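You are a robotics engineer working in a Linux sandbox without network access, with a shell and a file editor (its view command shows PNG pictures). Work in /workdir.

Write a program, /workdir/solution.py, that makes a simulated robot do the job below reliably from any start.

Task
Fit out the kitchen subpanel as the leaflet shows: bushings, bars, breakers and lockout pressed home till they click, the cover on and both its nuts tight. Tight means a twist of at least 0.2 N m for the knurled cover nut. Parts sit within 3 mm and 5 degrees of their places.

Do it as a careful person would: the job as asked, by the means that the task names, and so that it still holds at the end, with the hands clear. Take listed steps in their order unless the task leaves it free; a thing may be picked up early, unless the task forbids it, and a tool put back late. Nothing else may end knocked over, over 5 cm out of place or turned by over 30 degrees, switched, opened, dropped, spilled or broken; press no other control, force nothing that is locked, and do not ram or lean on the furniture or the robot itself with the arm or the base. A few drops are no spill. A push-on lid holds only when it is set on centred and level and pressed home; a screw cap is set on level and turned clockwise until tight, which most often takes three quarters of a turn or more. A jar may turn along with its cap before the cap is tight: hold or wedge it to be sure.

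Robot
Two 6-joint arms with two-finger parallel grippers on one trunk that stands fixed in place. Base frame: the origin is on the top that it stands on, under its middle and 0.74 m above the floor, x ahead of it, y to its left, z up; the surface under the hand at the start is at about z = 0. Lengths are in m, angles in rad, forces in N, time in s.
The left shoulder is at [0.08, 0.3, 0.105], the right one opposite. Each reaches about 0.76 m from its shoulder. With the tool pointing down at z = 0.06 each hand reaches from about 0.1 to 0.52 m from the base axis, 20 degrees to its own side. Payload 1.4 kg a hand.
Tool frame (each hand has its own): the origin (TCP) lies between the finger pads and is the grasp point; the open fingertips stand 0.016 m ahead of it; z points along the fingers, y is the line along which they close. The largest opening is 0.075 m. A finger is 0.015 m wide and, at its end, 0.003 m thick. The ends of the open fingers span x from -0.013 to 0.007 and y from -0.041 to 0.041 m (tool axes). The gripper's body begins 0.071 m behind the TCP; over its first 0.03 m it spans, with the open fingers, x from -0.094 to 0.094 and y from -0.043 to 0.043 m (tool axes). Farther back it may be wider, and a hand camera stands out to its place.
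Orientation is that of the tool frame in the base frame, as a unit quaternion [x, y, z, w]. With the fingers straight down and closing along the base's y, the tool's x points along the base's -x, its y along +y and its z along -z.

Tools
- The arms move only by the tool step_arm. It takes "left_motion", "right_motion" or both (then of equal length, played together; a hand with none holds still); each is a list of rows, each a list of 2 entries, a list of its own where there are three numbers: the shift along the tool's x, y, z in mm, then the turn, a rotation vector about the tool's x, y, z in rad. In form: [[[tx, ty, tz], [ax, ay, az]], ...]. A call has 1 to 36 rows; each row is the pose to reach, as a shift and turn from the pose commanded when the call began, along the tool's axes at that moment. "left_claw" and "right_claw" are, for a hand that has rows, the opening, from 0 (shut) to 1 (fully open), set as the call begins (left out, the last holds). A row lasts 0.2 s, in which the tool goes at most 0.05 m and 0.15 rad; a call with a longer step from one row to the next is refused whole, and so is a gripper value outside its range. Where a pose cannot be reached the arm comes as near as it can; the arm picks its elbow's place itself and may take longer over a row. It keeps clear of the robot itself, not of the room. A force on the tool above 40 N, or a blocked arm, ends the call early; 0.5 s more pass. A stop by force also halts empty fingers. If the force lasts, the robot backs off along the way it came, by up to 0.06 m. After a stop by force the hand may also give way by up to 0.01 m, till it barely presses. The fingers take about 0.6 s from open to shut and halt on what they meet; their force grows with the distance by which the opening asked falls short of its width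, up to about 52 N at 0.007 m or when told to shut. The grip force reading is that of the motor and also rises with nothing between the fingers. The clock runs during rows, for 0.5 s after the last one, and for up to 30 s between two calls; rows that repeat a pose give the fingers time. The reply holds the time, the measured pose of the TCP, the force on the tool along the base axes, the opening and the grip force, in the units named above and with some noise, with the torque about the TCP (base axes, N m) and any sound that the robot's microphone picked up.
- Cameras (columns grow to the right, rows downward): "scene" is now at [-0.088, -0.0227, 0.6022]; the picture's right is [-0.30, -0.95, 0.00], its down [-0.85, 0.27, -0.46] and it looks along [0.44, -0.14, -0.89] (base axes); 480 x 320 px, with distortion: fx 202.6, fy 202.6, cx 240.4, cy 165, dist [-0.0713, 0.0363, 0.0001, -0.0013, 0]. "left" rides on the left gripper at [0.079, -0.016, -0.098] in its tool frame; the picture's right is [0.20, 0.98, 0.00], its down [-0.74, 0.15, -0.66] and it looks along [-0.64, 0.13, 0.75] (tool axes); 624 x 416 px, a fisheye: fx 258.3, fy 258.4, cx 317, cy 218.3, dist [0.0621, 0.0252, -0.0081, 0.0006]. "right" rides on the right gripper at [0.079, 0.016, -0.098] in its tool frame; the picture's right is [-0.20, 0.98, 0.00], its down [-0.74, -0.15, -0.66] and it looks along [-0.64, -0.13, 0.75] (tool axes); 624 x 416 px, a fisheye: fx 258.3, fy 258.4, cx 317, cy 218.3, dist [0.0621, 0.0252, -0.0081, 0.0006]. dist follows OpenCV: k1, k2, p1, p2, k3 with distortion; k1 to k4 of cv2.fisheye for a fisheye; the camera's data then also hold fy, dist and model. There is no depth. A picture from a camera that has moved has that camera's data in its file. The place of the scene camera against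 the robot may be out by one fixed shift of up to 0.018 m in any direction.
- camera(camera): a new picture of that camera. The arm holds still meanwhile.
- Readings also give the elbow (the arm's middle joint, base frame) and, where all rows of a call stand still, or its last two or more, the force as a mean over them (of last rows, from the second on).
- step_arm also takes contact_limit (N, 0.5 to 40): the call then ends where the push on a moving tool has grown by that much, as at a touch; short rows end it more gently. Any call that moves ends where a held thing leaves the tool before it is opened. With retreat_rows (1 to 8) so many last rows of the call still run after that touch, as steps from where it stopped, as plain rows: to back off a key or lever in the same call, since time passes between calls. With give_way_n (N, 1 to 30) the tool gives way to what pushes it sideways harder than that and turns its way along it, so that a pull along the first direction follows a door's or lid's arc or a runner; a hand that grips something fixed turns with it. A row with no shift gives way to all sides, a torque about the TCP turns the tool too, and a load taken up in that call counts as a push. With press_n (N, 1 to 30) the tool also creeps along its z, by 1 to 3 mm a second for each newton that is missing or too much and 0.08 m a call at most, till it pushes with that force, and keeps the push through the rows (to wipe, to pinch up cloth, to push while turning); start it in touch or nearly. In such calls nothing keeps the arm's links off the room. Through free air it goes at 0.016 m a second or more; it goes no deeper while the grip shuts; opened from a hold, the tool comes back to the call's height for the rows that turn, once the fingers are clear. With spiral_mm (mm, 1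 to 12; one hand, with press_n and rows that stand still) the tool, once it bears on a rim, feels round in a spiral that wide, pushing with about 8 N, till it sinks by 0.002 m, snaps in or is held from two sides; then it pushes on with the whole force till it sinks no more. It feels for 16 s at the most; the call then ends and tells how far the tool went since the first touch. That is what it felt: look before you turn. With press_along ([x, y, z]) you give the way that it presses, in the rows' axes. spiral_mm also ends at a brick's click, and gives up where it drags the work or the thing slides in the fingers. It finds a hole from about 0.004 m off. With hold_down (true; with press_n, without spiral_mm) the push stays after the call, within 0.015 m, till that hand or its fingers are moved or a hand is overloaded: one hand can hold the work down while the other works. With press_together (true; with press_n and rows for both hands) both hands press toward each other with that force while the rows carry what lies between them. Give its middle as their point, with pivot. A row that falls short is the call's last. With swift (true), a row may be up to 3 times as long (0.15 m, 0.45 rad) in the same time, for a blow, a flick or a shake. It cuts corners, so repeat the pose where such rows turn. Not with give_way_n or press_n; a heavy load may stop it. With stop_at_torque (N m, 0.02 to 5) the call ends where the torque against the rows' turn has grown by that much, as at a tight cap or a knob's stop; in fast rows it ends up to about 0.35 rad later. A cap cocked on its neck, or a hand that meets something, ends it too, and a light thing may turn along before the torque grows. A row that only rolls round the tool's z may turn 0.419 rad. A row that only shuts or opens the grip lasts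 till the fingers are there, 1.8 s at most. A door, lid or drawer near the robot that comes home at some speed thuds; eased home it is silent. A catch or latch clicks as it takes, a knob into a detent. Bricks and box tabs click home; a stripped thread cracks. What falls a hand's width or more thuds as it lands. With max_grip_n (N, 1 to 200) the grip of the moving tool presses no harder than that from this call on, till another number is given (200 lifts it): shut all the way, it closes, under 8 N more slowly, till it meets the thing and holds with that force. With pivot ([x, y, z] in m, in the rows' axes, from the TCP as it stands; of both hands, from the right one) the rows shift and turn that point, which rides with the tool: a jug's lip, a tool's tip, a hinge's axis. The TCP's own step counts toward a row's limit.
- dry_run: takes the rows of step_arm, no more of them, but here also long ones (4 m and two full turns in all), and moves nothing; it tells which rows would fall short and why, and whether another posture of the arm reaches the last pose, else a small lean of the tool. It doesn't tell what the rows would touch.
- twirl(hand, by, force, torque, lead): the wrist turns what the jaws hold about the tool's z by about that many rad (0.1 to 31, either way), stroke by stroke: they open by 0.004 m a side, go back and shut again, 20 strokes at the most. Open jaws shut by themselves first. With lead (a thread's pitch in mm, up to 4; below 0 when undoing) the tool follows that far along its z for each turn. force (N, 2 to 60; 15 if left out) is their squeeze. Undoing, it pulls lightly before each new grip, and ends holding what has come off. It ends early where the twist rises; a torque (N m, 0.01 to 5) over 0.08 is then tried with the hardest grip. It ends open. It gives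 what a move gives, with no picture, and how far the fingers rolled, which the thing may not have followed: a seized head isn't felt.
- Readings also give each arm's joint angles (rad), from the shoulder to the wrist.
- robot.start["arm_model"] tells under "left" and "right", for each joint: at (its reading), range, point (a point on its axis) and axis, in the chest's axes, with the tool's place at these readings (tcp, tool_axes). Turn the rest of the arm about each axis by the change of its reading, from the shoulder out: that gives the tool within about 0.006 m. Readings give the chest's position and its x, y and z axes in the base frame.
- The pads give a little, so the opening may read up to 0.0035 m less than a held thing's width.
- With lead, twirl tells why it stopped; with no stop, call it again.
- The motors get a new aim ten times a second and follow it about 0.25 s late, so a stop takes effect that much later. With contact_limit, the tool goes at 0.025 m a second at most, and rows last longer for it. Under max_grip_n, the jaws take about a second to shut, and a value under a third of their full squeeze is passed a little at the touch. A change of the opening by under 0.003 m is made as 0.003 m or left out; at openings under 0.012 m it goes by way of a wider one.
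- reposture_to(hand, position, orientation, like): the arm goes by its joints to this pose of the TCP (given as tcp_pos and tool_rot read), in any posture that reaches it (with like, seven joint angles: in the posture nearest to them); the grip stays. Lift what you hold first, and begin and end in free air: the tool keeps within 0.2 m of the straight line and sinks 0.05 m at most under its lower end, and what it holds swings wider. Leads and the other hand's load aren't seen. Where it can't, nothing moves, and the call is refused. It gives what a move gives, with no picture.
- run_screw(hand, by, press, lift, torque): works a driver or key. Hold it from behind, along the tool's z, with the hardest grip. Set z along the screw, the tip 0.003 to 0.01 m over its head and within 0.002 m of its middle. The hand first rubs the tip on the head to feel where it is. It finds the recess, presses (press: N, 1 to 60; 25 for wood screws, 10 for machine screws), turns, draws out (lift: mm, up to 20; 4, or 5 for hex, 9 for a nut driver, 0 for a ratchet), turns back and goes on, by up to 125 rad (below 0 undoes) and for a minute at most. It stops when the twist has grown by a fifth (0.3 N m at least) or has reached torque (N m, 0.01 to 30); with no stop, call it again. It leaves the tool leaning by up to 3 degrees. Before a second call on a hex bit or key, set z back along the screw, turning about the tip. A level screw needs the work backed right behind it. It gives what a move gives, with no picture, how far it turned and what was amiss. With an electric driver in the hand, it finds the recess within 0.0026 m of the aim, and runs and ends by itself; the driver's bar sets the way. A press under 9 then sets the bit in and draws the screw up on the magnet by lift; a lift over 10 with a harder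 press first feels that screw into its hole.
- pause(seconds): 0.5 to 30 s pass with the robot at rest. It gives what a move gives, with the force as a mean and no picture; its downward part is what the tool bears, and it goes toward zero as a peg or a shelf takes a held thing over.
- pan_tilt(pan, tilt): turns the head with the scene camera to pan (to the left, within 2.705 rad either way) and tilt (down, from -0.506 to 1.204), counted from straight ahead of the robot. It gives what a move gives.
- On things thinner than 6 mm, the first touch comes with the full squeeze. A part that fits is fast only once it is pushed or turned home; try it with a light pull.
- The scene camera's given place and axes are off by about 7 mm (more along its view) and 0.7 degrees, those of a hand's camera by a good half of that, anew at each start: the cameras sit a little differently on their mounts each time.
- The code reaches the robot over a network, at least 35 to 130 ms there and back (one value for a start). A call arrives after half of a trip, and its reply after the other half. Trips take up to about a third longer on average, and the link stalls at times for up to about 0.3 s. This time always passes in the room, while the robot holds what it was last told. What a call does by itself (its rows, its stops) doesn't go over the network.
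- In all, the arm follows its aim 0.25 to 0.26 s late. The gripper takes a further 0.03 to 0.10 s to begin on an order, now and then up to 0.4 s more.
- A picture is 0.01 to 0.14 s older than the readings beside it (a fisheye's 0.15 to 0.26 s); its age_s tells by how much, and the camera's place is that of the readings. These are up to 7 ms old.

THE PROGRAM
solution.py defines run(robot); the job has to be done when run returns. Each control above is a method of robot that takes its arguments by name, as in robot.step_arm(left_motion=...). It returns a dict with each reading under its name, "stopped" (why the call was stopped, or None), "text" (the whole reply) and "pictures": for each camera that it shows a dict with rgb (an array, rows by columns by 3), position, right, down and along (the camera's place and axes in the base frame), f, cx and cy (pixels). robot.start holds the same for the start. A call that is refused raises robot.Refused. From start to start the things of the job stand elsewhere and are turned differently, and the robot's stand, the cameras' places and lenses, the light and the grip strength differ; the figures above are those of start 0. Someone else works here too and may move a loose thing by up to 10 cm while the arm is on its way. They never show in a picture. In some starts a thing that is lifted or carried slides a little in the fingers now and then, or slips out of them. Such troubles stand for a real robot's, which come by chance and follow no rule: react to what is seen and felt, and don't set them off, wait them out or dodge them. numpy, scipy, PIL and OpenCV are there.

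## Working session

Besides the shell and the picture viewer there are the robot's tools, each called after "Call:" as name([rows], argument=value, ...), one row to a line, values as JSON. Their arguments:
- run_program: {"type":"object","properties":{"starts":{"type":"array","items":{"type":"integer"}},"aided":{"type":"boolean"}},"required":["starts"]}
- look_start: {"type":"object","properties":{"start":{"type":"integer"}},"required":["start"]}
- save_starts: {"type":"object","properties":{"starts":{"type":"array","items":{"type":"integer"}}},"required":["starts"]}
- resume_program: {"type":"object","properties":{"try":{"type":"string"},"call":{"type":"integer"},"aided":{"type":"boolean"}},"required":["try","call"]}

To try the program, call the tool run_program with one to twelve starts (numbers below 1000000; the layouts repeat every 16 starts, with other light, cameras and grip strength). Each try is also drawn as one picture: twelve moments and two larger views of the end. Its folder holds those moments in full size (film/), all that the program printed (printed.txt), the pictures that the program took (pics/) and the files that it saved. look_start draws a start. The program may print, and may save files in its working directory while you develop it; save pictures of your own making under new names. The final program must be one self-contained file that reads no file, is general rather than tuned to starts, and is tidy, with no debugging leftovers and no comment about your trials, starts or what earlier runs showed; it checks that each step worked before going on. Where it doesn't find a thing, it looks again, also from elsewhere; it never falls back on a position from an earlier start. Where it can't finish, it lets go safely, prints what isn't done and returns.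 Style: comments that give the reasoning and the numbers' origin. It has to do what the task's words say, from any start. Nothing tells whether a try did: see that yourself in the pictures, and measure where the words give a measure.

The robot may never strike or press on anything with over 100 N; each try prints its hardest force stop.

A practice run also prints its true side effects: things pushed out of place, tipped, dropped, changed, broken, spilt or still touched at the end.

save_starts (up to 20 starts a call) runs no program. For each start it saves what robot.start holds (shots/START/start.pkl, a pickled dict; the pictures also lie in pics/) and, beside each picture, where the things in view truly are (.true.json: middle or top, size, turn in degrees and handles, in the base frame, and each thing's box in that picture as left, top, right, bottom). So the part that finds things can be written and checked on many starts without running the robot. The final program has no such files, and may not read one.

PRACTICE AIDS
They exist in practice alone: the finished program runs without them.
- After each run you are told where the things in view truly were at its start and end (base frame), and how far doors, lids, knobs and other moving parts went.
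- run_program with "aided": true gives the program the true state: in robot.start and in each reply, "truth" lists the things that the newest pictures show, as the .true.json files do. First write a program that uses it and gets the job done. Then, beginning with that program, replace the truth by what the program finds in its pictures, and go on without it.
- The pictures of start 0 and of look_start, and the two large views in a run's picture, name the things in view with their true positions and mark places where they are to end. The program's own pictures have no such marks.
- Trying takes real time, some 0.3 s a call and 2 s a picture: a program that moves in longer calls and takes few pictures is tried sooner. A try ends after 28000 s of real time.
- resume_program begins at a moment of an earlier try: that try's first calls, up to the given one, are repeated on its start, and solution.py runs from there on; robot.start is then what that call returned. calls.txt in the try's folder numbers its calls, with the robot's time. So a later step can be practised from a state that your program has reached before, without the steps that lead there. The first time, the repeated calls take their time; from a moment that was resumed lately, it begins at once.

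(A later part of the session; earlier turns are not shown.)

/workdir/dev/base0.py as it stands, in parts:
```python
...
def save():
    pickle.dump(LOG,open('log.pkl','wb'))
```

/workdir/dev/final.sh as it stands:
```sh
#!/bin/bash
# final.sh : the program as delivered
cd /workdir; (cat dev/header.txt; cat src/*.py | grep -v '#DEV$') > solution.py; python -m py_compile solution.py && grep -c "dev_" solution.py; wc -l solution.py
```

```bash
cd /workdir; N=30 python dev/sum.py 058; for d in runs/058_*; do echo $d; tail -n 2 $d/printed.txt; done
```

```text
## 058_start301
<0 bushing> [128s p18 m31] SLID 4.1 [ 0.9 2.1 -2.6]
   [146s p19 m44] lowered (1.1, -1.9) [ 0.3 -1. -0.1 0.3 0.1 -0.1] [-2.3 -2.2 0.6]
<4 neutral> [345s p38 m137] set down at [ 0.2 -0.02 0. ] up [0. 0. 1.] 0.42 [-1.29 1.33 -1.72 0.51 0.52 1.22]
   [415s p46 m170] DONE neutral in place 0
<5 ground> [449s p49 m188] set down at [ 0.2 -0.02 0. ] up [0. 0. 1.] 0.42 [-0.97 1.09 -1.38 0.18 -0.15 0.94]
<7 yellow> [587s p65 m260] note right stopped in row 13: the held thing left the tool ['stopped in row 13: the held thing left the tool']
   [587s p65 m260] TROUBLE the yellow has slipped out
   [657s p70 m271] set down at [ 0.18 -0.48 0. ] up [0. 0. 1.] 0.42 [-1.63 1.15 -1.91 0. 0.73 -0.65]
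<11 yellow> [897s p96 m400] SLID 3.6 [0.2 2.7 3.5]
   [902s p97 m404] SLID 3.6 [0.2 2.8 3.6]
   [904s p98 m406] SLID 3.6 [0.2 2.7 3.6]
<14 nut> [1042s p113 m485] set down at [0.2 0.04 0. ] up [0. 0. 1.] 0.33 [-0.93 1.27 -1.67 0.34 -0.06 0.64]
   [1091s p119 m507] SLID 1.7 [-0.4 1.9 -2.7]
   [1094s p120 m510] SLID 1.8 [-0.5 2.1 -2.9]
   [1108s p121 m520] lowered (1.1, 1.9) [ 0.8 0.9 4.6 -0.2 0. -0.2] [-3.7 -3.1 -1.1]
<15 nut> [1289s p125 m588] set down at [0.22 0.04 0. ] up [0. 0. 1.] 0.45 [-1.27 1.24 -1.7 0.18 0.7 1.86]
   [1366s p132 m628] lowered (2.2, 0.0) [ 1.6 0.4 4.3 0.3 0.3 -0.1] [-3.5 -0.4 -0.8]
<16 lockout> [1574s p139 m709] FINISHED 17
## 058_start303
<4 neutral> [462s p62 m162] set down at [0.2 0.04 0. ] up [0. 0. 1.] 0.27 [-1.19 1.3 -1.64 0.4 -0.01 -0.36]
<5 ground> [565s p74 m208] set down at [0.18 0.06 0. ] up [0. 0. 1.] 0.32 [-1.15 1.39 -1.74 0.43 -0.01 0.12]
<14 nut> [1036s p128 m468] set down at [0.22 0.04 0. ] up [0. 0. 1.] 0.44 [-1.22 1.36 -1.74 0.34 0.49 1.78]
<15 nut> [1329s p153 m576] aside [ 0.113 0.108 -0.002] [0.114 0.109 0. ]
   [1374s p156 m585] raked [ 0.5 45.4 2. ] [ 2.6 -5.9 6.5]
   [1419s p161 m606] set down at [ 0.26 -0.42 0. ] up [0. 0. 1.] 0.44 [-0.52 1.53 -1.96 0.49 0.05 0.25]
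<16 lockout> [1636s p171 m683] TROUBLE the lockout isn't where it was
   [1685s p178 m712] lowered (0.0, 2.2) [ 0.1 0.8 0.3 -0.3 -0.6 0.1] [-1.6 -2.1 0.6]
   [1700s p179 m718] FINISHED 17
## 058_start304
<4 neutral> [361s p40 m136] set down at [0.16 0.02 0. ] up [0. 0. 1.] 0.37 [-1.19 1.43 -1.79 0.48 0.1 0.65]
<5 ground> [465s p51 m183] set down at [0.16 0.02 0. ] up [0. 0. 1.] 0.39 [-1.11 1.27 -1.61 0.31 -0.02 0.58]
<14 nut> [962s p104 m456] set down at [0.28 0.08 0. ] up [0. 0. 1.] 0.43 [-0.46 1.31 -1.8 0.4 -0.8 -1.66]
<15 nut> [1223s p114 m561] set down at [0.22 0.04 0. ] up [0. 0. 1.] 0.44 [-0.69 1.32 -1.8 0.37 -0.79 -1.71]
<16 lockout> [1514s p127 m680] FINISHED 17
## 058_start319
<3 bushing> [256s p32 m90] TROUBLE the bushing isn't where it was
   [374s p39 m104] raked [-23.9 67.3 -7. ] [ 0.2 -3.5 4.4]
   [440s p46 m128] lowered (1.6, 1.6) [-0.2 -0.6 2.1 -0.3 0.4 -0.2] [-2.3 -1. 0.9]
<4 neutral> [481s p51 m150] SLID 1.3 [0.5 0.3 0.2]
   [485s p52 m151] SLID 1.4 [0.6 0.3 0.1]
<5 ground> [529s p56 m179] set down at [0.18 0.06 0. ] up [0. 0. 1.] 0.29 [-1.21 1.38 -1.74 0.41 -0.02 -0.37]
<11 yellow> [872s p95 m358] SLID 2.7 [0.1 2.4 1.8]
   [874s p96 m361] SLID 2.7 [0.1 2.4 2.1]
<14 nut> [1008s p111 m433] set down at [0.2 0.04 0. ] up [0. 0. 1.] 0.45 [-1.27 1.38 -1.78 0.34 0.47 1.82]
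<15 nut> [1232s p119 m523] aside [0.114 0.106 0.002] [0.114 0.107 0. ]
   [1286s p122 m534] raked [-1.2 76.8 1.2] [ 3.9 -4.9 6.8]
<16 lockout> [1537s p134 m631] FINISHED 17
runs/058_start301
runs/058_start303
runs/058_start304
runs/058_start319
```

```bash
cd /workdir; ls runs/058_start301 | head; grep -n -B14 "DONE neutral" runs/058_start301/dev.txt | cut -c1-200; grep -c "in place 0" runs/05[3-8]*/dev.txt | grep -v ":0"
```

```text
calls.txt
ckpt_119.pkl
ckpt_128.pkl
ckpt_148.pkl
ckpt_157.pkl
ckpt_210.pkl
ckpt_216.pkl
ckpt_271.pkl
ckpt_277.pkl
ckpt_297.pkl
146-[390s p42 m157]   at grasp [0.3 0.4 0.9] [-0.8 -1.4 -2.2]
147-[391s p42 m158]   gripped 9.0 10.4 [0.8 0.1 0.9] [ 0.3 -0.6  0.1]
148-[391s p43 m158]     hold 0.68 83 [-1.4 -0.  -0.3  0.   0.4 -0. ]
149-[399s p44 m160]     held 697 0.73 [ 0.2 -0.4  1. ] 0.73 [ 0.2 -0.4  1.4] 9.0
150-[399s p44 m160]   bar end -0.25 0.55
151-[403s p45 m161]     held 696 0.66 [ 0.1 -0.4  0.6] 0.67 [ 0.1 -0.4  0.2] 9.0
152-[403s p45 m161]     box 0.78 596 [0.5 0.3 0.6 0.1 0.3 0. ]
153-[403s p45 m161]   align neutral 14 [ 1.3  0.7  1.2  0.3  0.4 -0.1]
154-[407s p45 m165]   ckpt 210 aligned
155-[409s p45 m166]   note right None ['heard: snap']
156-[411s p45 m168]   note right stopped in row 2 (right hand): the force on the tool changed by as much as was asked; the commanded pose now lies on the row's line, as far along as the tool got ["sto
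157-[411s p45 m168]   lowered (0, 0) [-0.6  0.7  2.1 -0.1  0.5  0. ] [0.1 0.4 0.8]
158-[415s p46 m170]     box 0.82 698 [ 0.3 -0.3  0.3  0.1  0.6 -0. ]
159-[415s p46 m170]   check 0.88 62 [-0.1 -5.3  2.6  0.4  1.   0.4]
160:[415s p46 m170]   DONE neutral in place 0
runs/053_start273/dev.txt:1
runs/058_start301/dev.txt:1
```

View /workdir/runs/058_start303/film.png

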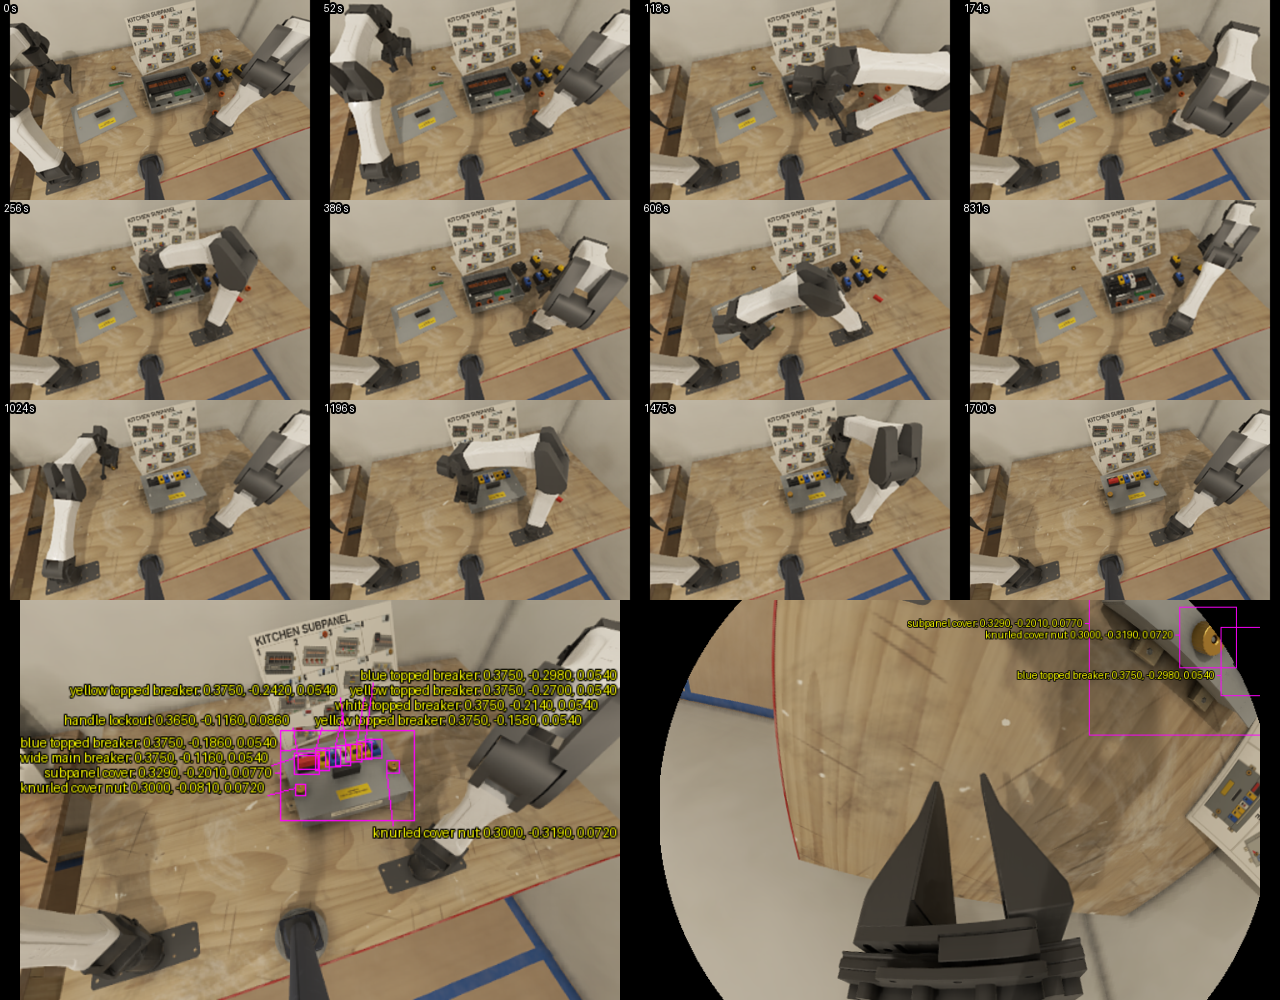

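```bash
cd /workdir; ls runs/058_start301/pics | sed -n 44,54p; python - <<'E'
from PIL import Image
import glob
fs=sorted(glob.glob('runs/058_start301/pics/*.png'))
print(len(fs), fs[46:52])
E
grep -n -B3 "in place 0" runs/053_start273/dev.txt | cut -c1-160
```

```text
071_right.png
087_right.json
087_right.png
090_right.json
090_right.png
092_right.json
092_right.png
103_right.json
103_right.png
107_right.json
107_right.png
142 ['runs/058_start301/pics/236_right.png', 'runs/058_start301/pics/239_right.png', 'runs/058_start301/pics/249_right.png', 'runs/058_start301/pics/253_left.png', 'runs/058_start301/pics/255_left.png', 'runs/058_start301/pics/270_left.png']
165-[410s p49 m156]   lowered (0.0, 2.2) [-0.4  0.   3.  -0.4 -0.2  0.1] [-1.6 -2.   0.1]
166-[413s p50 m158]     box 0.8 642 [-0.  -1.   0.5 -0.1  0.3 -0.3]
167-[413s p50 m158]   check 0.91 86 [ 0.9  3.9  0.  -2.7 -0.6  0.1]
168:[413s p50 m158]   DONE neutral in place 0
```

```bash
cd /workdir; ls runs/058_start301/pics | grep png | sed -n 40,52p | tr '\n' ' '; sed -n 208,220p runs/058_start301/calls.txt | cut -c1-150; python - <<'E'
from PIL import Image
import glob
fs=sorted(glob.glob('runs/058_start301/pics/21[0-9]_right.png')+glob.glob('runs/058_start301/pics/27[0-9]_right.png'))
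print(fs)
ims=[Image.open(f).crop((150,60,480,300)).resize((660,480),Image.LANCZOS) for f in fs][-4:]
W=Image.new('RGB',(1320,960))
for i,im in enumerate(ims): W.paste(im,((i%2)*660,(i//2)*480))
W.save('tmp/a.png')
E
```

```text
191_left.png 203_left.png 207_left.png 212_left.png 218_right.png 220_right.png 233_right.png 236_right.png 239_right.png 249_right.png 253_left.png 255_left.png 270_left.png 208 405.1 s step_arm
209 406.0 s step_arm
210 406.8 s step_arm
211 408.7 s step_arm
212 410.3 s step_arm
213 411.3 s step_arm
214 413.2 s step_arm
215 415.2 s step_arm
216 415.4 s camera
217 421.6 s step_arm
218 425.9 s step_arm
219 426.1 s camera
220 428.3 s step_arm
['runs/058_start301/pics/218_right.png']
```

View /workdir/tmp/a.png

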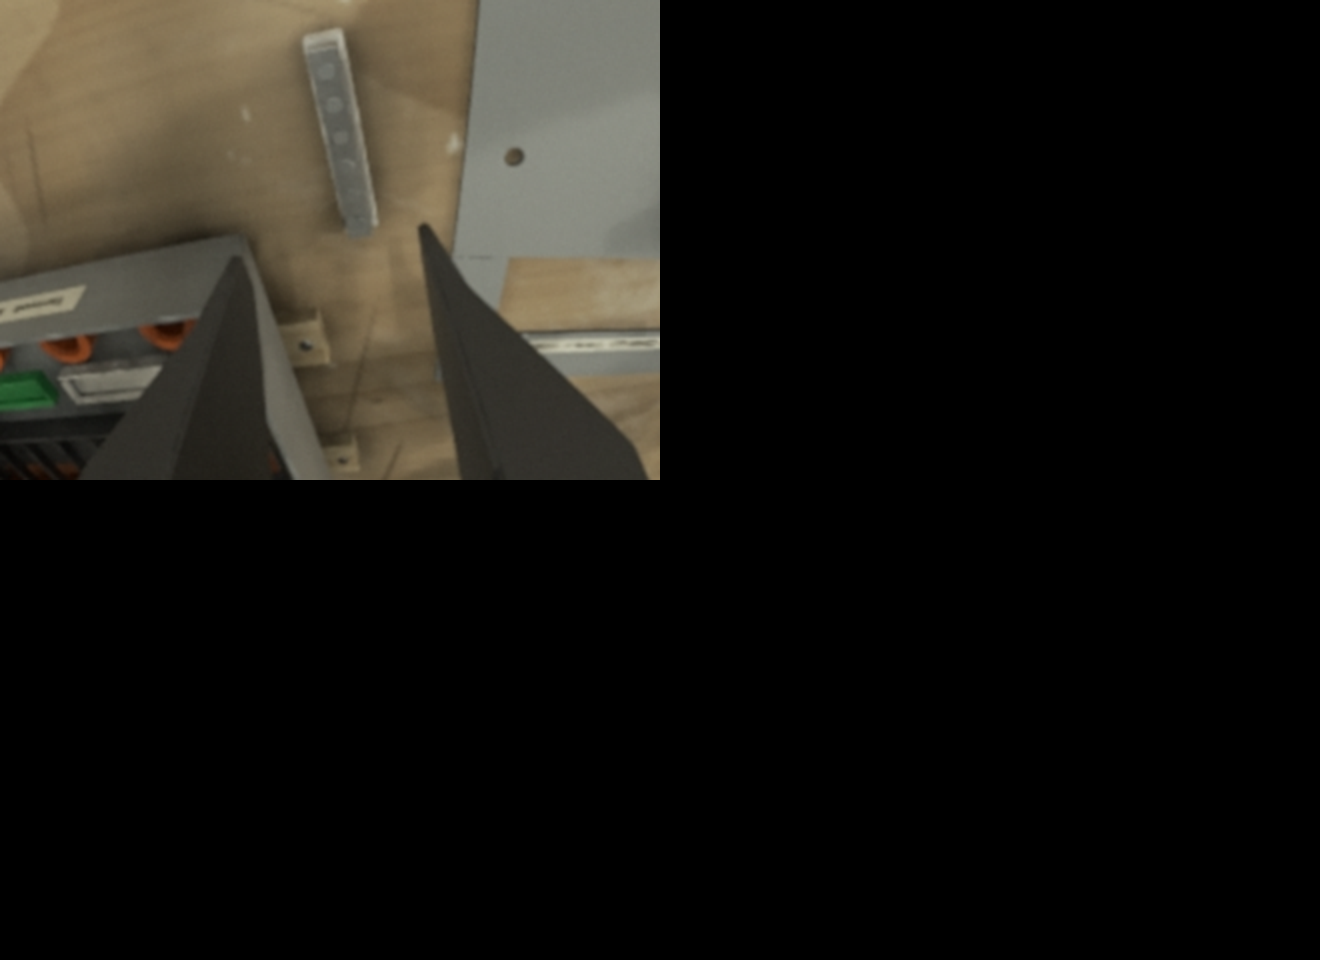

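```bash
cd /workdir; ls runs/058_start301/pics | grep png | sed -n 53,66p | tr '\n' ' '; python - <<'E'
from PIL import Image
import glob
al=sorted(glob.glob('runs/058_start301/pics/*_right.png'))
i=al.index('runs/058_start301/pics/249_right.png')
fs=[al[i]]+al[i+4:i+7]
print(fs)
ims=[Image.open(f).crop((130,60,490,330)).resize((660,495),Image.LANCZOS) for f in fs][-4:]
W=Image.new('RGB',(1320,990))
for i,im in enumerate(ims): W.paste(im,((i%2)*660,(i//2)*495))
W.save('tmp/a.png')
E
```

```text
274_left.png 279_left.png 285_right.png 287_right.png 298_right.png 302_right.png 304_right.png 314_right.png 316_right.png 323_right.png 326_right.png 332_right.png 339_right.png 347_right.png ['runs/058_start301/pics/249_right.png', 'runs/058_start301/pics/302_right.png', 'runs/058_start301/pics/304_right.png', 'runs/058_start301/pics/314_right.png']
```

View /workdir/tmp/a.png

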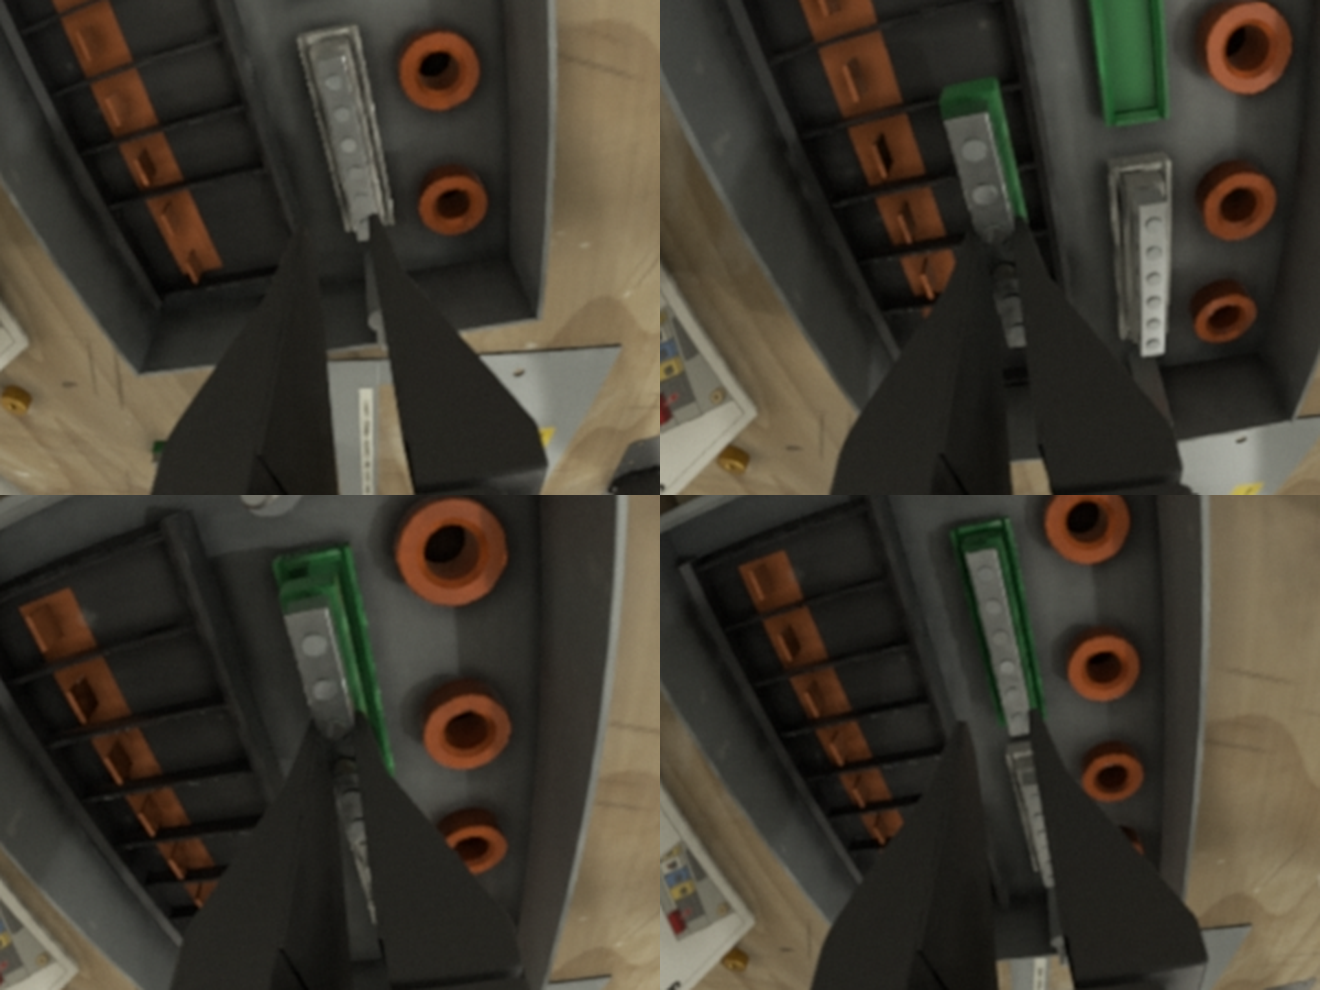

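```bash
cd /workdir; dev/final.sh; cp solution.py tmp/solution_059.py; md5sum solution.py; grep -n -i -E "start [0-9]|trial|earlier run|#DEV|open\(|pickle|np\.load|imread" solution.py | head
```

```text
0
2587 solution.py
d4e6d5d7b9844b7e21168432016632f0  solution.py
```

Call:
run_program(starts=[320,321,322,323,324,325,326,327,328,329,330,331])

```text
start 320: the program ran to its end; ended at 1491 s after 805 calls; force stops 0; side effects: none; picture: runs/059_start320/film.png
truly, at the start (base frame, m): subpanel cover middle [0.284, 0.178, 0.015], turned -111.0 degrees; cable bushing middle [0.182, -0.287, 0.011], turned -65.0 degrees; cable bushing middle [0.152, -0.374, 0.011], turned -94.0 degrees; cable bushing middle [0.175, -0.453, 0.011], turned -76.0 degrees; cable bushing middle [0.244, -0.588, 0.011], turned -120.0 degrees; white neutral bar middle [0.464, 0.069, 0.011], turned -77.0 degrees; green ground bar middle [0.568, 0.144, 0.011], turned -119.0 degrees; wide main breaker middle [0.425, -0.367, 0.034], turned -106.0 degrees; yellow topped breaker middle [0.326, -0.487, 0.034], turned -91.0 degrees; blue topped breaker middle [0.315, -0.335, 0.034], turned -105.0 degrees; white topped breaker middle [0.501, -0.511, 0.034], turned -99.0 degrees; yellow topped breaker middle [0.453, -0.45, 0.034], turned -99.0 degrees; yellow topped breaker middle [0.432, -0.569, 0.034], turned -78.0 degrees; blue topped breaker middle [0.314, -0.416, 0.034], turned -86.0 degrees; knurled cover nut middle [0.58, 0.051, 0.007], turned -98.0 degrees; knurled cover nut middle [0.652, 0.069, 0.007], turned -125.0 degrees
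truly, at the end (base frame, m): subpanel cover middle [0.33, -0.15, 0.077], turned -90.0 degrees; wide main breaker middle [0.375, -0.066, 0.054], turned -90.0 degrees; yellow topped breaker middle [0.375, -0.192, 0.054], turned -90.0 degrees; blue topped breaker middle [0.375, -0.136, 0.054], turned -89.0 degrees; white topped breaker middle [0.375, -0.164, 0.054], turned -90.0 degrees; yellow topped breaker middle [0.375, -0.108, 0.054], turned -90.0 degrees; yellow topped breaker middle [0.375, -0.22, 0.054], turned -90.0 degrees; blue topped breaker middle [0.375, -0.248, 0.054], turned -90.0 degrees; knurled cover nut middle [0.3, -0.269, 0.072], turned 153.0 degrees; knurled cover nut middle [0.3, -0.031, 0.072], turned 96.0 degrees; handle lockout middle [0.365, -0.066, 0.086], turned 90.0 degrees
All parts are in, the cover is on, both nuts are tight and the lockout is on.

start 321: the program ran to its end; ended at 1696 s after 891 calls; force stops 0; side effects: none; picture: runs/059_start321/film.png
truly, at the start (base frame, m): subpanel cover middle [0.309, 0.168, 0.015], turned -99.0 degrees; cable bushing middle [0.132, -0.349, 0.011], turned -78.0 degrees; cable bushing middle [0.258, -0.471, 0.011], turned -60.0 degrees; cable bushing middle [0.174, -0.457, 0.011], turned -54.0 degrees; cable bushing middle [0.147, -0.527, 0.011], turned -93.0 degrees; white neutral bar middle [0.551, 0.0, 0.011], turned -91.0 degrees; green ground bar middle [0.516, 0.121, 0.011], turned -68.0 degrees; wide main breaker middle [0.429, -0.396, 0.034], turned -102.0 degrees; yellow topped breaker middle [0.31, -0.532, 0.034], turned -92.0 degrees; blue topped breaker middle [0.32, -0.402, 0.034], turned -79.0 degrees; white topped breaker middle [0.428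, -0.597, 0.034], turned -86.0 degrees; yellow topped breaker middle [0.437, -0.485, 0.034], turned -92.0 degrees; yellow topped breaker middle [0.331, -0.624, 0.034], turned -77.0 degrees; blue topped breaker middle [0.344, -0.474, 0.034], turned -97.0 degrees; knurled cover nut middle [0.591, 0.021, 0.007], turned -58.0 degrees; knurled cover nut middle [0.58, 0.113, 0.007], turned -110.0 degrees
truly, at the end (base frame, m): subpanel cover middle [0.329, -0.201, 0.077], turned -90.0 degrees; wide main breaker middle [0.375, -0.116, 0.054], turned -90.0 degrees; yellow topped breaker middle [0.375, -0.158, 0.054], turned -90.0 degrees; blue topped breaker middle [0.375, -0.298, 0.054], turned -90.0 degrees; white topped breaker middle [0.375, -0.214, 0.054], turned -90.0 degrees; yellow topped breaker middle [0.375, -0.27, 0.054], turned -89.0 degrees; yellow topped breaker middle [0.375, -0.242, 0.054], turned -90.0 degrees; blue topped breaker middle [0.375, -0.186, 0.054], turned -90.0 degrees; knurled cover nut middle [0.3, -0.319, 0.072], turned -63.0 degrees; knurled cover nut middle [0.3, -0.081, 0.072], turned 113.0 degrees; handle lockout middle [0.365, -0.116, 0.086], turned 90.0 degrees
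All parts are in, the cover is on, both nuts are tight and the lockout is on.

start 322: the program ran to its end; ended at 1368 s after 722 calls; force stops 0; side effects: none; picture: runs/059_start322/film.png
truly, at the start (base frame, m): subpanel cover middle [0.315, 0.158, 0.015], turned -81.0 degrees; cable bushing middle [0.197, -0.277, 0.011], turned -120.0 degrees; cable bushing middle [0.182, -0.394, 0.011], turned -117.0 degrees; cable bushing middle [0.221, -0.474, 0.011], turned -79.0 degrees; cable bushing middle [0.15, -0.52, 0.011], turned -103.0 degrees; white neutral bar middle [0.498, 0.04, 0.011], turned -95.0 degrees; green ground bar middle [0.554, 0.035, 0.011], turned -121.0 degrees; wide main breaker middle [0.425, -0.422, 0.034], turned -105.0 degrees; yellow topped breaker middle [0.343, -0.551, 0.034], turned -90.0 degrees; blue topped breaker middle [0.32, -0.422, 0.034], turned -100.0 degrees; white topped breaker middle [0.46, -0.59, 0.034], turned -117.0 degrees; yellow topped breaker middle [0.487, -0.496, 0.034], turned -104.0 degrees; yellow topped breaker middle [0.358, -0.624, 0.034], turned -91.0 degrees; blue topped breaker middle [0.343, -0.492, 0.034], turned -100.0 degrees; knurled cover nut middle [0.474, -0.07, 0.007], turned -80.0 degrees; knurled cover nut middle [0.582, 0.106, 0.007], turned -76.0 degrees
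truly, at the end (base frame, m): subpanel cover middle [0.33, -0.201, 0.077], turned -90.0 degrees; wide main breaker middle [0.375, -0.116, 0.054], turned -90.0 degrees; yellow topped breaker middle [0.375, -0.158, 0.054], turned -90.0 degrees; blue topped breaker middle [0.375, -0.186, 0.054], turned -90.0 degrees; white topped breaker middle [0.375, -0.214, 0.054], turned -90.0 degrees; yellow topped breaker middle [0.375, -0.27, 0.054], turned -90.0 degrees; yellow topped breaker middle [0.375, -0.242, 0.054], turned -90.0 degrees; blue topped breaker middle [0.375, -0.298, 0.054], turned -90.0 degrees; knurled cover nut middle [0.3, -0.081, 0.072], turned 22.0 degrees; knurled cover nut middle [0.3, -0.319, 0.072], turned -122.0 degrees; handle lockout middle [0.365, -0.116, 0.086], turned 90.0 degrees
All parts are in, the cover is on, both nuts are tight and the lockout is on.

start 323: the program ran to its end; ended at 1396 s after 753 calls; force stops 0; side effects: none; picture: runs/059_start323/film.png
truly, at the start (base frame, m): subpanel cover middle [0.279, 0.16, 0.015], turned -79.0 degrees; cable bushing middle [0.199, -0.358, 0.011], turned -83.0 degrees; cable bushing middle [0.172, -0.46, 0.011], turned -80.0 degrees; cable bushing middle [0.241, -0.462, 0.011], turned -70.0 degrees; cable bushing middle [0.17, -0.535, 0.011], turned -72.0 degrees; white neutral bar middle [0.456, -0.031, 0.011], turned -124.0 degrees; green ground bar middle [0.46, 0.202, 0.011], turned -90.0 degrees; wide main breaker middle [0.471, -0.376, 0.034], turned -97.0 degrees; yellow topped breaker middle [0.323, -0.524, 0.034], turned -87.0 degrees; blue topped breaker middle [0.351, -0.394, 0.034], turned -115.0 degrees; white topped breaker middle [0.418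, -0.603, 0.034], turned -129.0 degrees; yellow topped breaker middle [0.476, -0.479, 0.034], turned -66.0 degrees; yellow topped breaker middle [0.322, -0.596, 0.034], turned -89.0 degrees; blue topped breaker middle [0.338, -0.449, 0.034], turned -91.0 degrees; knurled cover nut middle [0.554, 0.054, 0.007], turned -120.0 degrees; knurled cover nut middle [0.649, 0.005, 0.007], turned -60.0 degrees
truly, at the end (base frame, m): subpanel cover middle [0.33, -0.201, 0.077], turned -91.0 degrees; wide main breaker middle [0.375, -0.116, 0.054], turned -90.0 degrees; yellow topped breaker middle [0.375, -0.242, 0.054], turned -90.0 degrees; blue topped breaker middle [0.375, -0.186, 0.054], turned -90.0 degrees; white topped breaker middle [0.375, -0.214, 0.054], turned -90.0 degrees; yellow topped breaker middle [0.375, -0.158, 0.054], turned -90.0 degrees; yellow topped breaker middle [0.375, -0.27, 0.054], turned -90.0 degrees; blue topped breaker middle [0.375, -0.298, 0.054], turned -90.0 degrees; knurled cover nut middle [0.3, -0.081, 0.072], turned 153.0 degrees; knurled cover nut middle [0.3, -0.319, 0.072], turned -77.0 degrees; handle lockout middle [0.365, -0.116, 0.086], turned -89.0 degrees
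All parts are in, the cover is on, both nuts are tight and the lockout is on.

start 324: the program ran to its end; ended at 1487 s after 791 calls; force stops 0; side effects: none; picture: runs/059_start324/film.png
truly, at the start (base frame, m): subpanel cover middle [0.322, 0.167, 0.015], turned -79.0 degrees; cable bushing middle [0.264, -0.354, 0.011], turned -123.0 degrees; cable bushing middle [0.198, -0.455, 0.011], turned -104.0 degrees; cable bushing middle [0.138, -0.484, 0.011], turned -109.0 degrees; cable bushing middle [0.115, -0.579, 0.011], turned -109.0 degrees; white neutral bar middle [0.568, -0.056, 0.011], turned -92.0 degrees; green ground bar middle [0.55, 0.124, 0.011], turned -116.0 degrees; wide main breaker middle [0.429, -0.431, 0.034], turned -101.0 degrees; yellow topped breaker middle [0.323, -0.54, 0.034], turned -94.0 degrees; blue topped breaker middle [0.32, -0.414, 0.034], turned -83.0 degrees; white topped breaker middle [0.427, -0.581, 0.034], turned -110.0 degrees; yellow topped breaker middle [0.426, -0.517, 0.034], turned -101.0 degrees; yellow topped breaker middle [0.327, -0.596, 0.034], turned -86.0 degrees; blue topped breaker middle [0.314, -0.484, 0.034], turned -69.0 degrees; knurled cover nut middle [0.6, 0.038, 0.007], turned -62.0 degrees; knurled cover nut middle [0.675, 0.028, 0.007], turned -54.0 degrees
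truly, at the end (base frame, m): subpanel cover middle [0.33, -0.201, 0.077], turned -90.0 degrees; wide main breaker middle [0.375, -0.116, 0.054], turned -90.0 degrees; yellow topped breaker middle [0.375, -0.242, 0.054], turned -90.0 degrees; blue topped breaker middle [0.375, -0.186, 0.054], turned -90.0 degrees; white topped breaker middle [0.375, -0.214, 0.054], turned -90.0 degrees; yellow topped breaker middle [0.375, -0.158, 0.054], turned -90.0 degrees; yellow topped breaker middle [0.375, -0.27, 0.054], turned -90.0 degrees; blue topped breaker middle [0.375, -0.298, 0.054], turned -89.0 degrees; knurled cover nut middle [0.3, -0.081, 0.072], turned -15.0 degrees; knurled cover nut middle [0.3, -0.319, 0.072], turned -110.0 degrees; handle lockout middle [0.365, -0.116, 0.086], turned -89.0 degrees
All parts are in, the cover is on, both nuts are tight and the lockout is on.

start 325: the program ran to its end; ended at 1615 s after 867 calls; force stops 0; side effects: none; picture: runs/059_start325/film.png
truly, at the start (base frame, m): subpanel cover middle [0.28, 0.171, 0.015], turned -75.0 degrees; cable bushing middle [0.219, -0.399, 0.011], turned -111.0 degrees; cable bushing middle [0.23, -0.47, 0.011], turned -58.0 degrees; cable bushing middle [0.153, -0.475, 0.011], turned -101.0 degrees; cable bushing middle [0.251, -0.619, 0.011], turned -96.0 degrees; white neutral bar middle [0.537, 0.033, 0.011], turned -79.0 degrees; green ground bar middle [0.553, 0.131, 0.011], turned -83.0 degrees; wide main breaker middle [0.421, -0.405, 0.034], turned -101.0 degrees; yellow topped breaker middle [0.311, -0.535, 0.034], turned -98.0 degrees; blue topped breaker middle [0.314, -0.417, 0.034], turned -92.0 degrees; white topped breaker middle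 [0.473, -0.602, 0.034], turned -65.0 degrees; yellow topped breaker middle [0.431, -0.519, 0.034], turned -80.0 degrees; yellow topped breaker middle [0.374, -0.63, 0.034], turned -108.0 degrees; blue topped breaker middle [0.335, -0.485, 0.034], turned -95.0 degrees; knurled cover nut middle [0.448, 0.11, 0.007], turned -95.0 degrees; knurled cover nut middle [0.664, 0.026, 0.007], turned -89.0 degrees
truly, at the end (base frame, m): subpanel cover middle [0.329, -0.202, 0.077], turned -90.0 degrees; wide main breaker middle [0.375, -0.116, 0.054], turned -90.0 degrees; yellow topped breaker middle [0.375, -0.158, 0.054], turned -90.0 degrees; blue topped breaker middle [0.375, -0.186, 0.054], turned -90.0 degrees; white topped breaker middle [0.375, -0.214, 0.054], turned -90.0 degrees; yellow topped breaker middle [0.375, -0.242, 0.054], turned -90.0 degrees; yellow topped breaker middle [0.375, -0.27, 0.054], turned -90.0 degrees; blue topped breaker middle [0.375, -0.298, 0.054], turned -90.0 degrees; knurled cover nut middle [0.3, -0.081, 0.072], turned -120.0 degrees; knurled cover nut middle [0.3, -0.319, 0.072], turned 87.0 degrees; handle lockout middle [0.365, -0.116, 0.086], turned 90.0 degrees
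All parts are in, the cover is on, both nuts are tight and the lockout is on.

start 326: the program ran to its end; ended at 1421 s after 752 calls; force stops 0; side effects: none; picture: runs/059_start326/film.png
truly, at the start (base frame, m): subpanel cover middle [0.214, -0.046, 0.015], turned -114.0 degrees; cable bushing middle [0.225, -0.486, 0.011], turned -91.0 degrees; cable bushing middle [0.181, -0.55, 0.011], turned -91.0 degrees; cable bushing middle [0.144, -0.624, 0.011], turned -125.0 degrees; cable bushing middle [0.222, -0.72, 0.011], turned -72.0 degrees; white neutral bar middle [0.537, -0.105, 0.011], turned -87.0 degrees; green ground bar middle [0.424, 0.114, 0.011], turned -73.0 degrees; wide main breaker middle [0.425, -0.501, 0.034], turned -102.0 degrees; yellow topped breaker middle [0.327, -0.629, 0.034], turned -87.0 degrees; blue topped breaker middle [0.321, -0.517, 0.034], turned -89.0 degrees; white topped breaker middle [0.423, -0.717, 0.034], turned -101.0 degrees; yellow topped breaker middle [0.424, -0.614, 0.034], turned -97.0 degrees; yellow topped breaker middle [0.316, -0.683, 0.034], turned -91.0 degrees; blue topped breaker middle [0.332, -0.567, 0.034], turned -88.0 degrees; knurled cover nut middle [0.456, -0.164, 0.007], turned -78.0 degrees; knurled cover nut middle [0.596, -0.024, 0.007], turned -129.0 degrees
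truly, at the end (base frame, m): subpanel cover middle [0.329, -0.301, 0.077], turned -90.0 degrees; wide main breaker middle [0.375, -0.216, 0.054], turned -90.0 degrees; yellow topped breaker middle [0.375, -0.258, 0.054], turned -90.0 degrees; blue topped breaker middle [0.375, -0.286, 0.054], turned -90.0 degrees; white topped breaker middle [0.375, -0.314, 0.054], turned -90.0 degrees; yellow topped breaker middle [0.375, -0.37, 0.054], turned -90.0 degrees; yellow topped breaker middle [0.375, -0.342, 0.054], turned -90.0 degrees; blue topped breaker middle [0.375, -0.398, 0.054], turned -90.0 degrees; knurled cover nut middle [0.3, -0.181, 0.072], turned -44.0 degrees; knurled cover nut middle [0.3, -0.419, 0.072], turned 178.0 degrees; handle lockout middle [0.365, -0.216, 0.086], turned 89.0 degrees
All parts are in, the cover is on, both nuts are tight and the lockout is on.

start 327: the program ran to its end; ended at 1401 s after 740 calls; force stops 0; side effects: none; picture: runs/059_start327/film.png
truly, at the start (base frame, m): subpanel cover middle [0.287, 0.161, 0.015], turned -79.0 degrees; cable bushing middle [0.187, -0.324, 0.011], turned -74.0 degrees; cable bushing middle [0.144, -0.463, 0.011], turned -127.0 degrees; cable bushing middle [0.209, -0.536, 0.011], turned -109.0 degrees; cable bushing middle [0.146, -0.598, 0.011], turned -80.0 degrees; white neutral bar middle [0.459, 0.027, 0.011], turned -112.0 degrees; green ground bar middle [0.537, 0.121, 0.011], turned -69.0 degrees; wide main breaker middle [0.453, -0.392, 0.034], turned -79.0 degrees; yellow topped breaker middle [0.336, -0.531, 0.034], turned -101.0 degrees; blue topped breaker middle [0.328, -0.377, 0.034], turned -58.0 degrees; white topped breaker middle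 [0.455, -0.598, 0.034], turned -87.0 degrees; yellow topped breaker middle [0.47, -0.458, 0.034], turned -87.0 degrees; yellow topped breaker middle [0.433, -0.53, 0.034], turned -83.0 degrees; blue topped breaker middle [0.376, -0.47, 0.034], turned -95.0 degrees; knurled cover nut middle [0.595, -0.028, 0.007], turned -122.0 degrees; knurled cover nut middle [0.572, 0.05, 0.007], turned -102.0 degrees
truly, at the end (base frame, m): subpanel cover middle [0.329, -0.201, 0.077], turned -90.0 degrees; wide main breaker middle [0.375, -0.116, 0.054], turned -90.0 degrees; yellow topped breaker middle [0.375, -0.158, 0.054], turned -90.0 degrees; blue topped breaker middle [0.375, -0.298, 0.054], turned -90.0 degrees; white topped breaker middle [0.375, -0.214, 0.054], turned -90.0 degrees; yellow topped breaker middle [0.375, -0.27, 0.054], turned -90.0 degrees; yellow topped breaker middle [0.375, -0.242, 0.054], turned -90.0 degrees; blue topped breaker middle [0.375, -0.186, 0.054], turned -90.0 degrees; knurled cover nut middle [0.3, -0.319, 0.072], turned 35.0 degrees; knurled cover nut middle [0.3, -0.081, 0.072], turned -72.0 degrees; handle lockout middle [0.365, -0.116, 0.086], turned 89.0 degrees
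All parts are in, the cover is on, both nuts are tight and the lockout is on.

start 328: the program ran to its end; ended at 1507 s after 821 calls; force stops 0; side effects: none; picture: runs/059_start328/film.png
truly, at the start (base frame, m): subpanel cover middle [0.274, 0.17, 0.015], turned -100.0 degrees; cable bushing middle [0.333, -0.38, 0.011], turned -69.0 degrees; cable bushing middle [0.166, -0.358, 0.011], turned -105.0 degrees; cable bushing middle [0.238, -0.46, 0.011], turned -80.0 degrees; cable bushing middle [0.209, -0.567, 0.011], turned -98.0 degrees; white neutral bar middle [0.511, 0.04, 0.011], turned -89.0 degrees; green ground bar middle [0.565, 0.031, 0.011], turned -120.0 degrees; wide main breaker middle [0.428, -0.432, 0.034], turned -84.0 degrees; yellow topped breaker middle [0.323, -0.527, 0.034], turned -86.0 degrees; blue topped breaker middle [0.334, -0.427, 0.034], turned -91.0 degrees; white topped breaker middle [0.457, -0.56, 0.034], turned -81.0 degrees; yellow topped breaker middle [0.53, -0.509, 0.034], turned -95.0 degrees; yellow topped breaker middle [0.337, -0.639, 0.034], turned -105.0 degrees; blue topped breaker middle [0.319, -0.472, 0.034], turned -89.0 degrees; knurled cover nut middle [0.506, -0.057, 0.007], turned -76.0 degrees; knurled cover nut middle [0.599, 0.125, 0.007], turned -76.0 degrees
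truly, at the end (base frame, m): subpanel cover middle [0.33, -0.2, 0.077], turned -90.0 degrees; wide main breaker middle [0.375, -0.116, 0.054], turned -90.0 degrees; yellow topped breaker middle [0.375, -0.242, 0.054], turned -90.0 degrees; blue topped breaker middle [0.375, -0.186, 0.054], turned -89.0 degrees; white topped breaker middle [0.375, -0.214, 0.054], turned -90.0 degrees; yellow topped breaker middle [0.375, -0.27, 0.054], turned -90.0 degrees; yellow topped breaker middle [0.375, -0.158, 0.054], turned -90.0 degrees; blue topped breaker middle [0.375, -0.298, 0.054], turned -90.0 degrees; knurled cover nut middle [0.3, -0.081, 0.072], turned 57.0 degrees; knurled cover nut middle [0.3, -0.319, 0.072], turned -122.0 degrees; handle lockout middle [0.365, -0.116, 0.086], turned -90.0 degrees
All parts are in, the cover is on, both nuts are tight and the lockout is on.

start 329: the program ran to its end; ended at 1535 s after 799 calls; force stops 0; side effects: none; picture: runs/059_start329/film.png
truly, at the start (base frame, m): subpanel cover middle [0.282, 0.168, 0.015], turned -119.0 degrees; cable bushing middle [0.329, -0.364, 0.011], turned -82.0 degrees; cable bushing middle [0.235, -0.474, 0.011], turned -65.0 degrees; cable bushing middle [0.161, -0.448, 0.011], turned -118.0 degrees; cable bushing middle [0.191, -0.571, 0.011], turned -114.0 degrees; white neutral bar middle [0.481, -0.044, 0.011], turned -67.0 degrees; green ground bar middle [0.538, 0.146, 0.011], turned -114.0 degrees; wide main breaker middle [0.441, -0.404, 0.034], turned -52.0 degrees; yellow topped breaker middle [0.31, -0.525, 0.034], turned -104.0 degrees; blue topped breaker middle [0.323, -0.424, 0.034], turned -88.0 degrees; white topped breaker middle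 [0.421, -0.584, 0.034], turned -61.0 degrees; yellow topped breaker middle [0.426, -0.502, 0.034], turned -84.0 degrees; yellow topped breaker middle [0.309, -0.596, 0.034], turned -91.0 degrees; blue topped breaker middle [0.191, -0.342, 0.034], turned -68.0 degrees; knurled cover nut middle [0.547, 0.022, 0.007], turned -66.0 degrees; knurled cover nut middle [0.606, 0.035, 0.007], turned -64.0 degrees
truly, at the end (base frame, m): subpanel cover middle [0.329, -0.199, 0.077], turned -90.0 degrees; wide main breaker middle [0.375, -0.116, 0.054], turned -90.0 degrees; yellow topped breaker middle [0.375, -0.158, 0.054], turned -90.0 degrees; blue topped breaker middle [0.375, -0.186, 0.054], turned -90.0 degrees; white topped breaker middle [0.375, -0.214, 0.054], turned -90.0 degrees; yellow topped breaker middle [0.375, -0.242, 0.054], turned -90.0 degrees; yellow topped breaker middle [0.375, -0.27, 0.054], turned -90.0 degrees; blue topped breaker middle [0.375, -0.298, 0.054], turned -90.0 degrees; knurled cover nut middle [0.3, -0.081, 0.072], turned -39.0 degrees; knurled cover nut middle [0.3, -0.319, 0.072], turned -30.0 degrees; handle lockout middle [0.365, -0.116, 0.086], turned 90.0 degrees
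All parts are in, the cover is on, both nuts are tight and the lockout is on.

start 330: the program ran to its end; ended at 1471 s after 772 calls; force stops 0; side effects: none; picture: runs/059_start330/film.png
truly, at the start (base frame, m): subpanel cover middle [0.265, 0.205, 0.015], turned -73.0 degrees; cable bushing middle [0.175, -0.31, 0.011], turned -88.0 degrees; cable bushing middle [0.139, -0.417, 0.011], turned -79.0 degrees; cable bushing middle [0.121, -0.491, 0.011], turned -89.0 degrees; cable bushing middle [0.244, -0.533, 0.011], turned -53.0 degrees; white neutral bar middle [0.442, 0.103, 0.011], turned -70.0 degrees; green ground bar middle [0.464, 0.2, 0.011], turned -91.0 degrees; wide main breaker middle [0.378, -0.351, 0.034], turned -98.0 degrees; yellow topped breaker middle [0.261, -0.469, 0.034], turned -95.0 degrees; blue topped breaker middle [0.271, -0.355, 0.034], turned -92.0 degrees; white topped breaker middle [0.457, -0.513, 0.034], turned -96.0 degrees; yellow topped breaker middle [0.401, -0.429, 0.034], turned -87.0 degrees; yellow topped breaker middle [0.34, -0.55, 0.034], turned -87.0 degrees; blue topped breaker middle [0.259, -0.398, 0.034], turned -89.0 degrees; knurled cover nut middle [0.4, -0.019, 0.007], turned -101.0 degrees; knurled cover nut middle [0.549, 0.175, 0.007], turned -118.0 degrees
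truly, at the end (base frame, m): subpanel cover middle [0.281, -0.151, 0.077], turned -90.0 degrees; wide main breaker middle [0.325, -0.066, 0.054], turned -90.0 degrees; yellow topped breaker middle [0.325, -0.192, 0.054], turned -90.0 degrees; blue topped breaker middle [0.325, -0.248, 0.054], turned -90.0 degrees; white topped breaker middle [0.325, -0.164, 0.054], turned -90.0 degrees; yellow topped breaker middle [0.325, -0.108, 0.054], turned -90.0 degrees; yellow topped breaker middle [0.325, -0.22, 0.054], turned -90.0 degrees; blue topped breaker middle [0.325, -0.136, 0.054], turned -89.0 degrees; knurled cover nut middle [0.25, -0.269, 0.072], turned -80.0 degrees; knurled cover nut middle [0.25, -0.031, 0.072], turned 104.0 degrees; handle lockout middle [0.315, -0.066, 0.086], turned 90.0 degrees
All parts are in, the cover is on, both nuts are tight and the lockout is on.

start 331: the program ran to its end; ended at 1511 s after 821 calls; force stops 0; side effects: none; picture: runs/059_start331/film.png
truly, at the start (base frame, m): subpanel cover middle [0.27, 0.202, 0.015], turned -86.0 degrees; cable bushing middle [0.162, -0.234, 0.011], turned -86.0 degrees; cable bushing middle [0.261, -0.362, 0.011], turned -81.0 degrees; cable bushing middle [0.157, -0.465, 0.011], turned -85.0 degrees; cable bushing middle [0.24, -0.548, 0.011], turned -113.0 degrees; white neutral bar middle [0.421, 0.047, 0.011], turned -97.0 degrees; green ground bar middle [0.504, 0.088, 0.011], turned -114.0 degrees; wide main breaker middle [0.44, -0.365, 0.034], turned -67.0 degrees; yellow topped breaker middle [0.314, -0.496, 0.034], turned -85.0 degrees; blue topped breaker middle [0.336, -0.377, 0.034], turned -95.0 degrees; white topped breaker middle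 [0.426, -0.568, 0.034], turned -61.0 degrees; yellow topped breaker middle [0.423, -0.47, 0.034], turned -103.0 degrees; yellow topped breaker middle [0.331, -0.568, 0.034], turned -88.0 degrees; blue topped breaker middle [0.322, -0.442, 0.034], turned -89.0 degrees; knurled cover nut middle [0.607, -0.021, 0.007], turned -111.0 degrees; knurled cover nut middle [0.561, 0.064, 0.007], turned -67.0 degrees
truly, at the end (base frame, m): subpanel cover middle [0.33, -0.149, 0.077], turned -90.0 degrees; wide main breaker middle [0.375, -0.066, 0.054], turned -90.0 degrees; yellow topped breaker middle [0.375, -0.192, 0.054], turned -90.0 degrees; blue topped breaker middle [0.375, -0.136, 0.054], turned -90.0 degrees; white topped breaker middle [0.375, -0.164, 0.054], turned -90.0 degrees; yellow topped breaker middle [0.375, -0.108, 0.054], turned -90.0 degrees; yellow topped breaker middle [0.375, -0.22, 0.054], turned -90.0 degrees; blue topped breaker middle [0.375, -0.248, 0.054], turned -90.0 degrees; knurled cover nut middle [0.3, -0.269, 0.072], turned -122.0 degrees; knurled cover nut middle [0.3, -0.031, 0.072], turned -40.0 degrees; handle lockout middle [0.365, -0.066, 0.086], turned 90.0 degrees
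All parts are in, the cover is on, both nuts are tight and the lockout is on.
```

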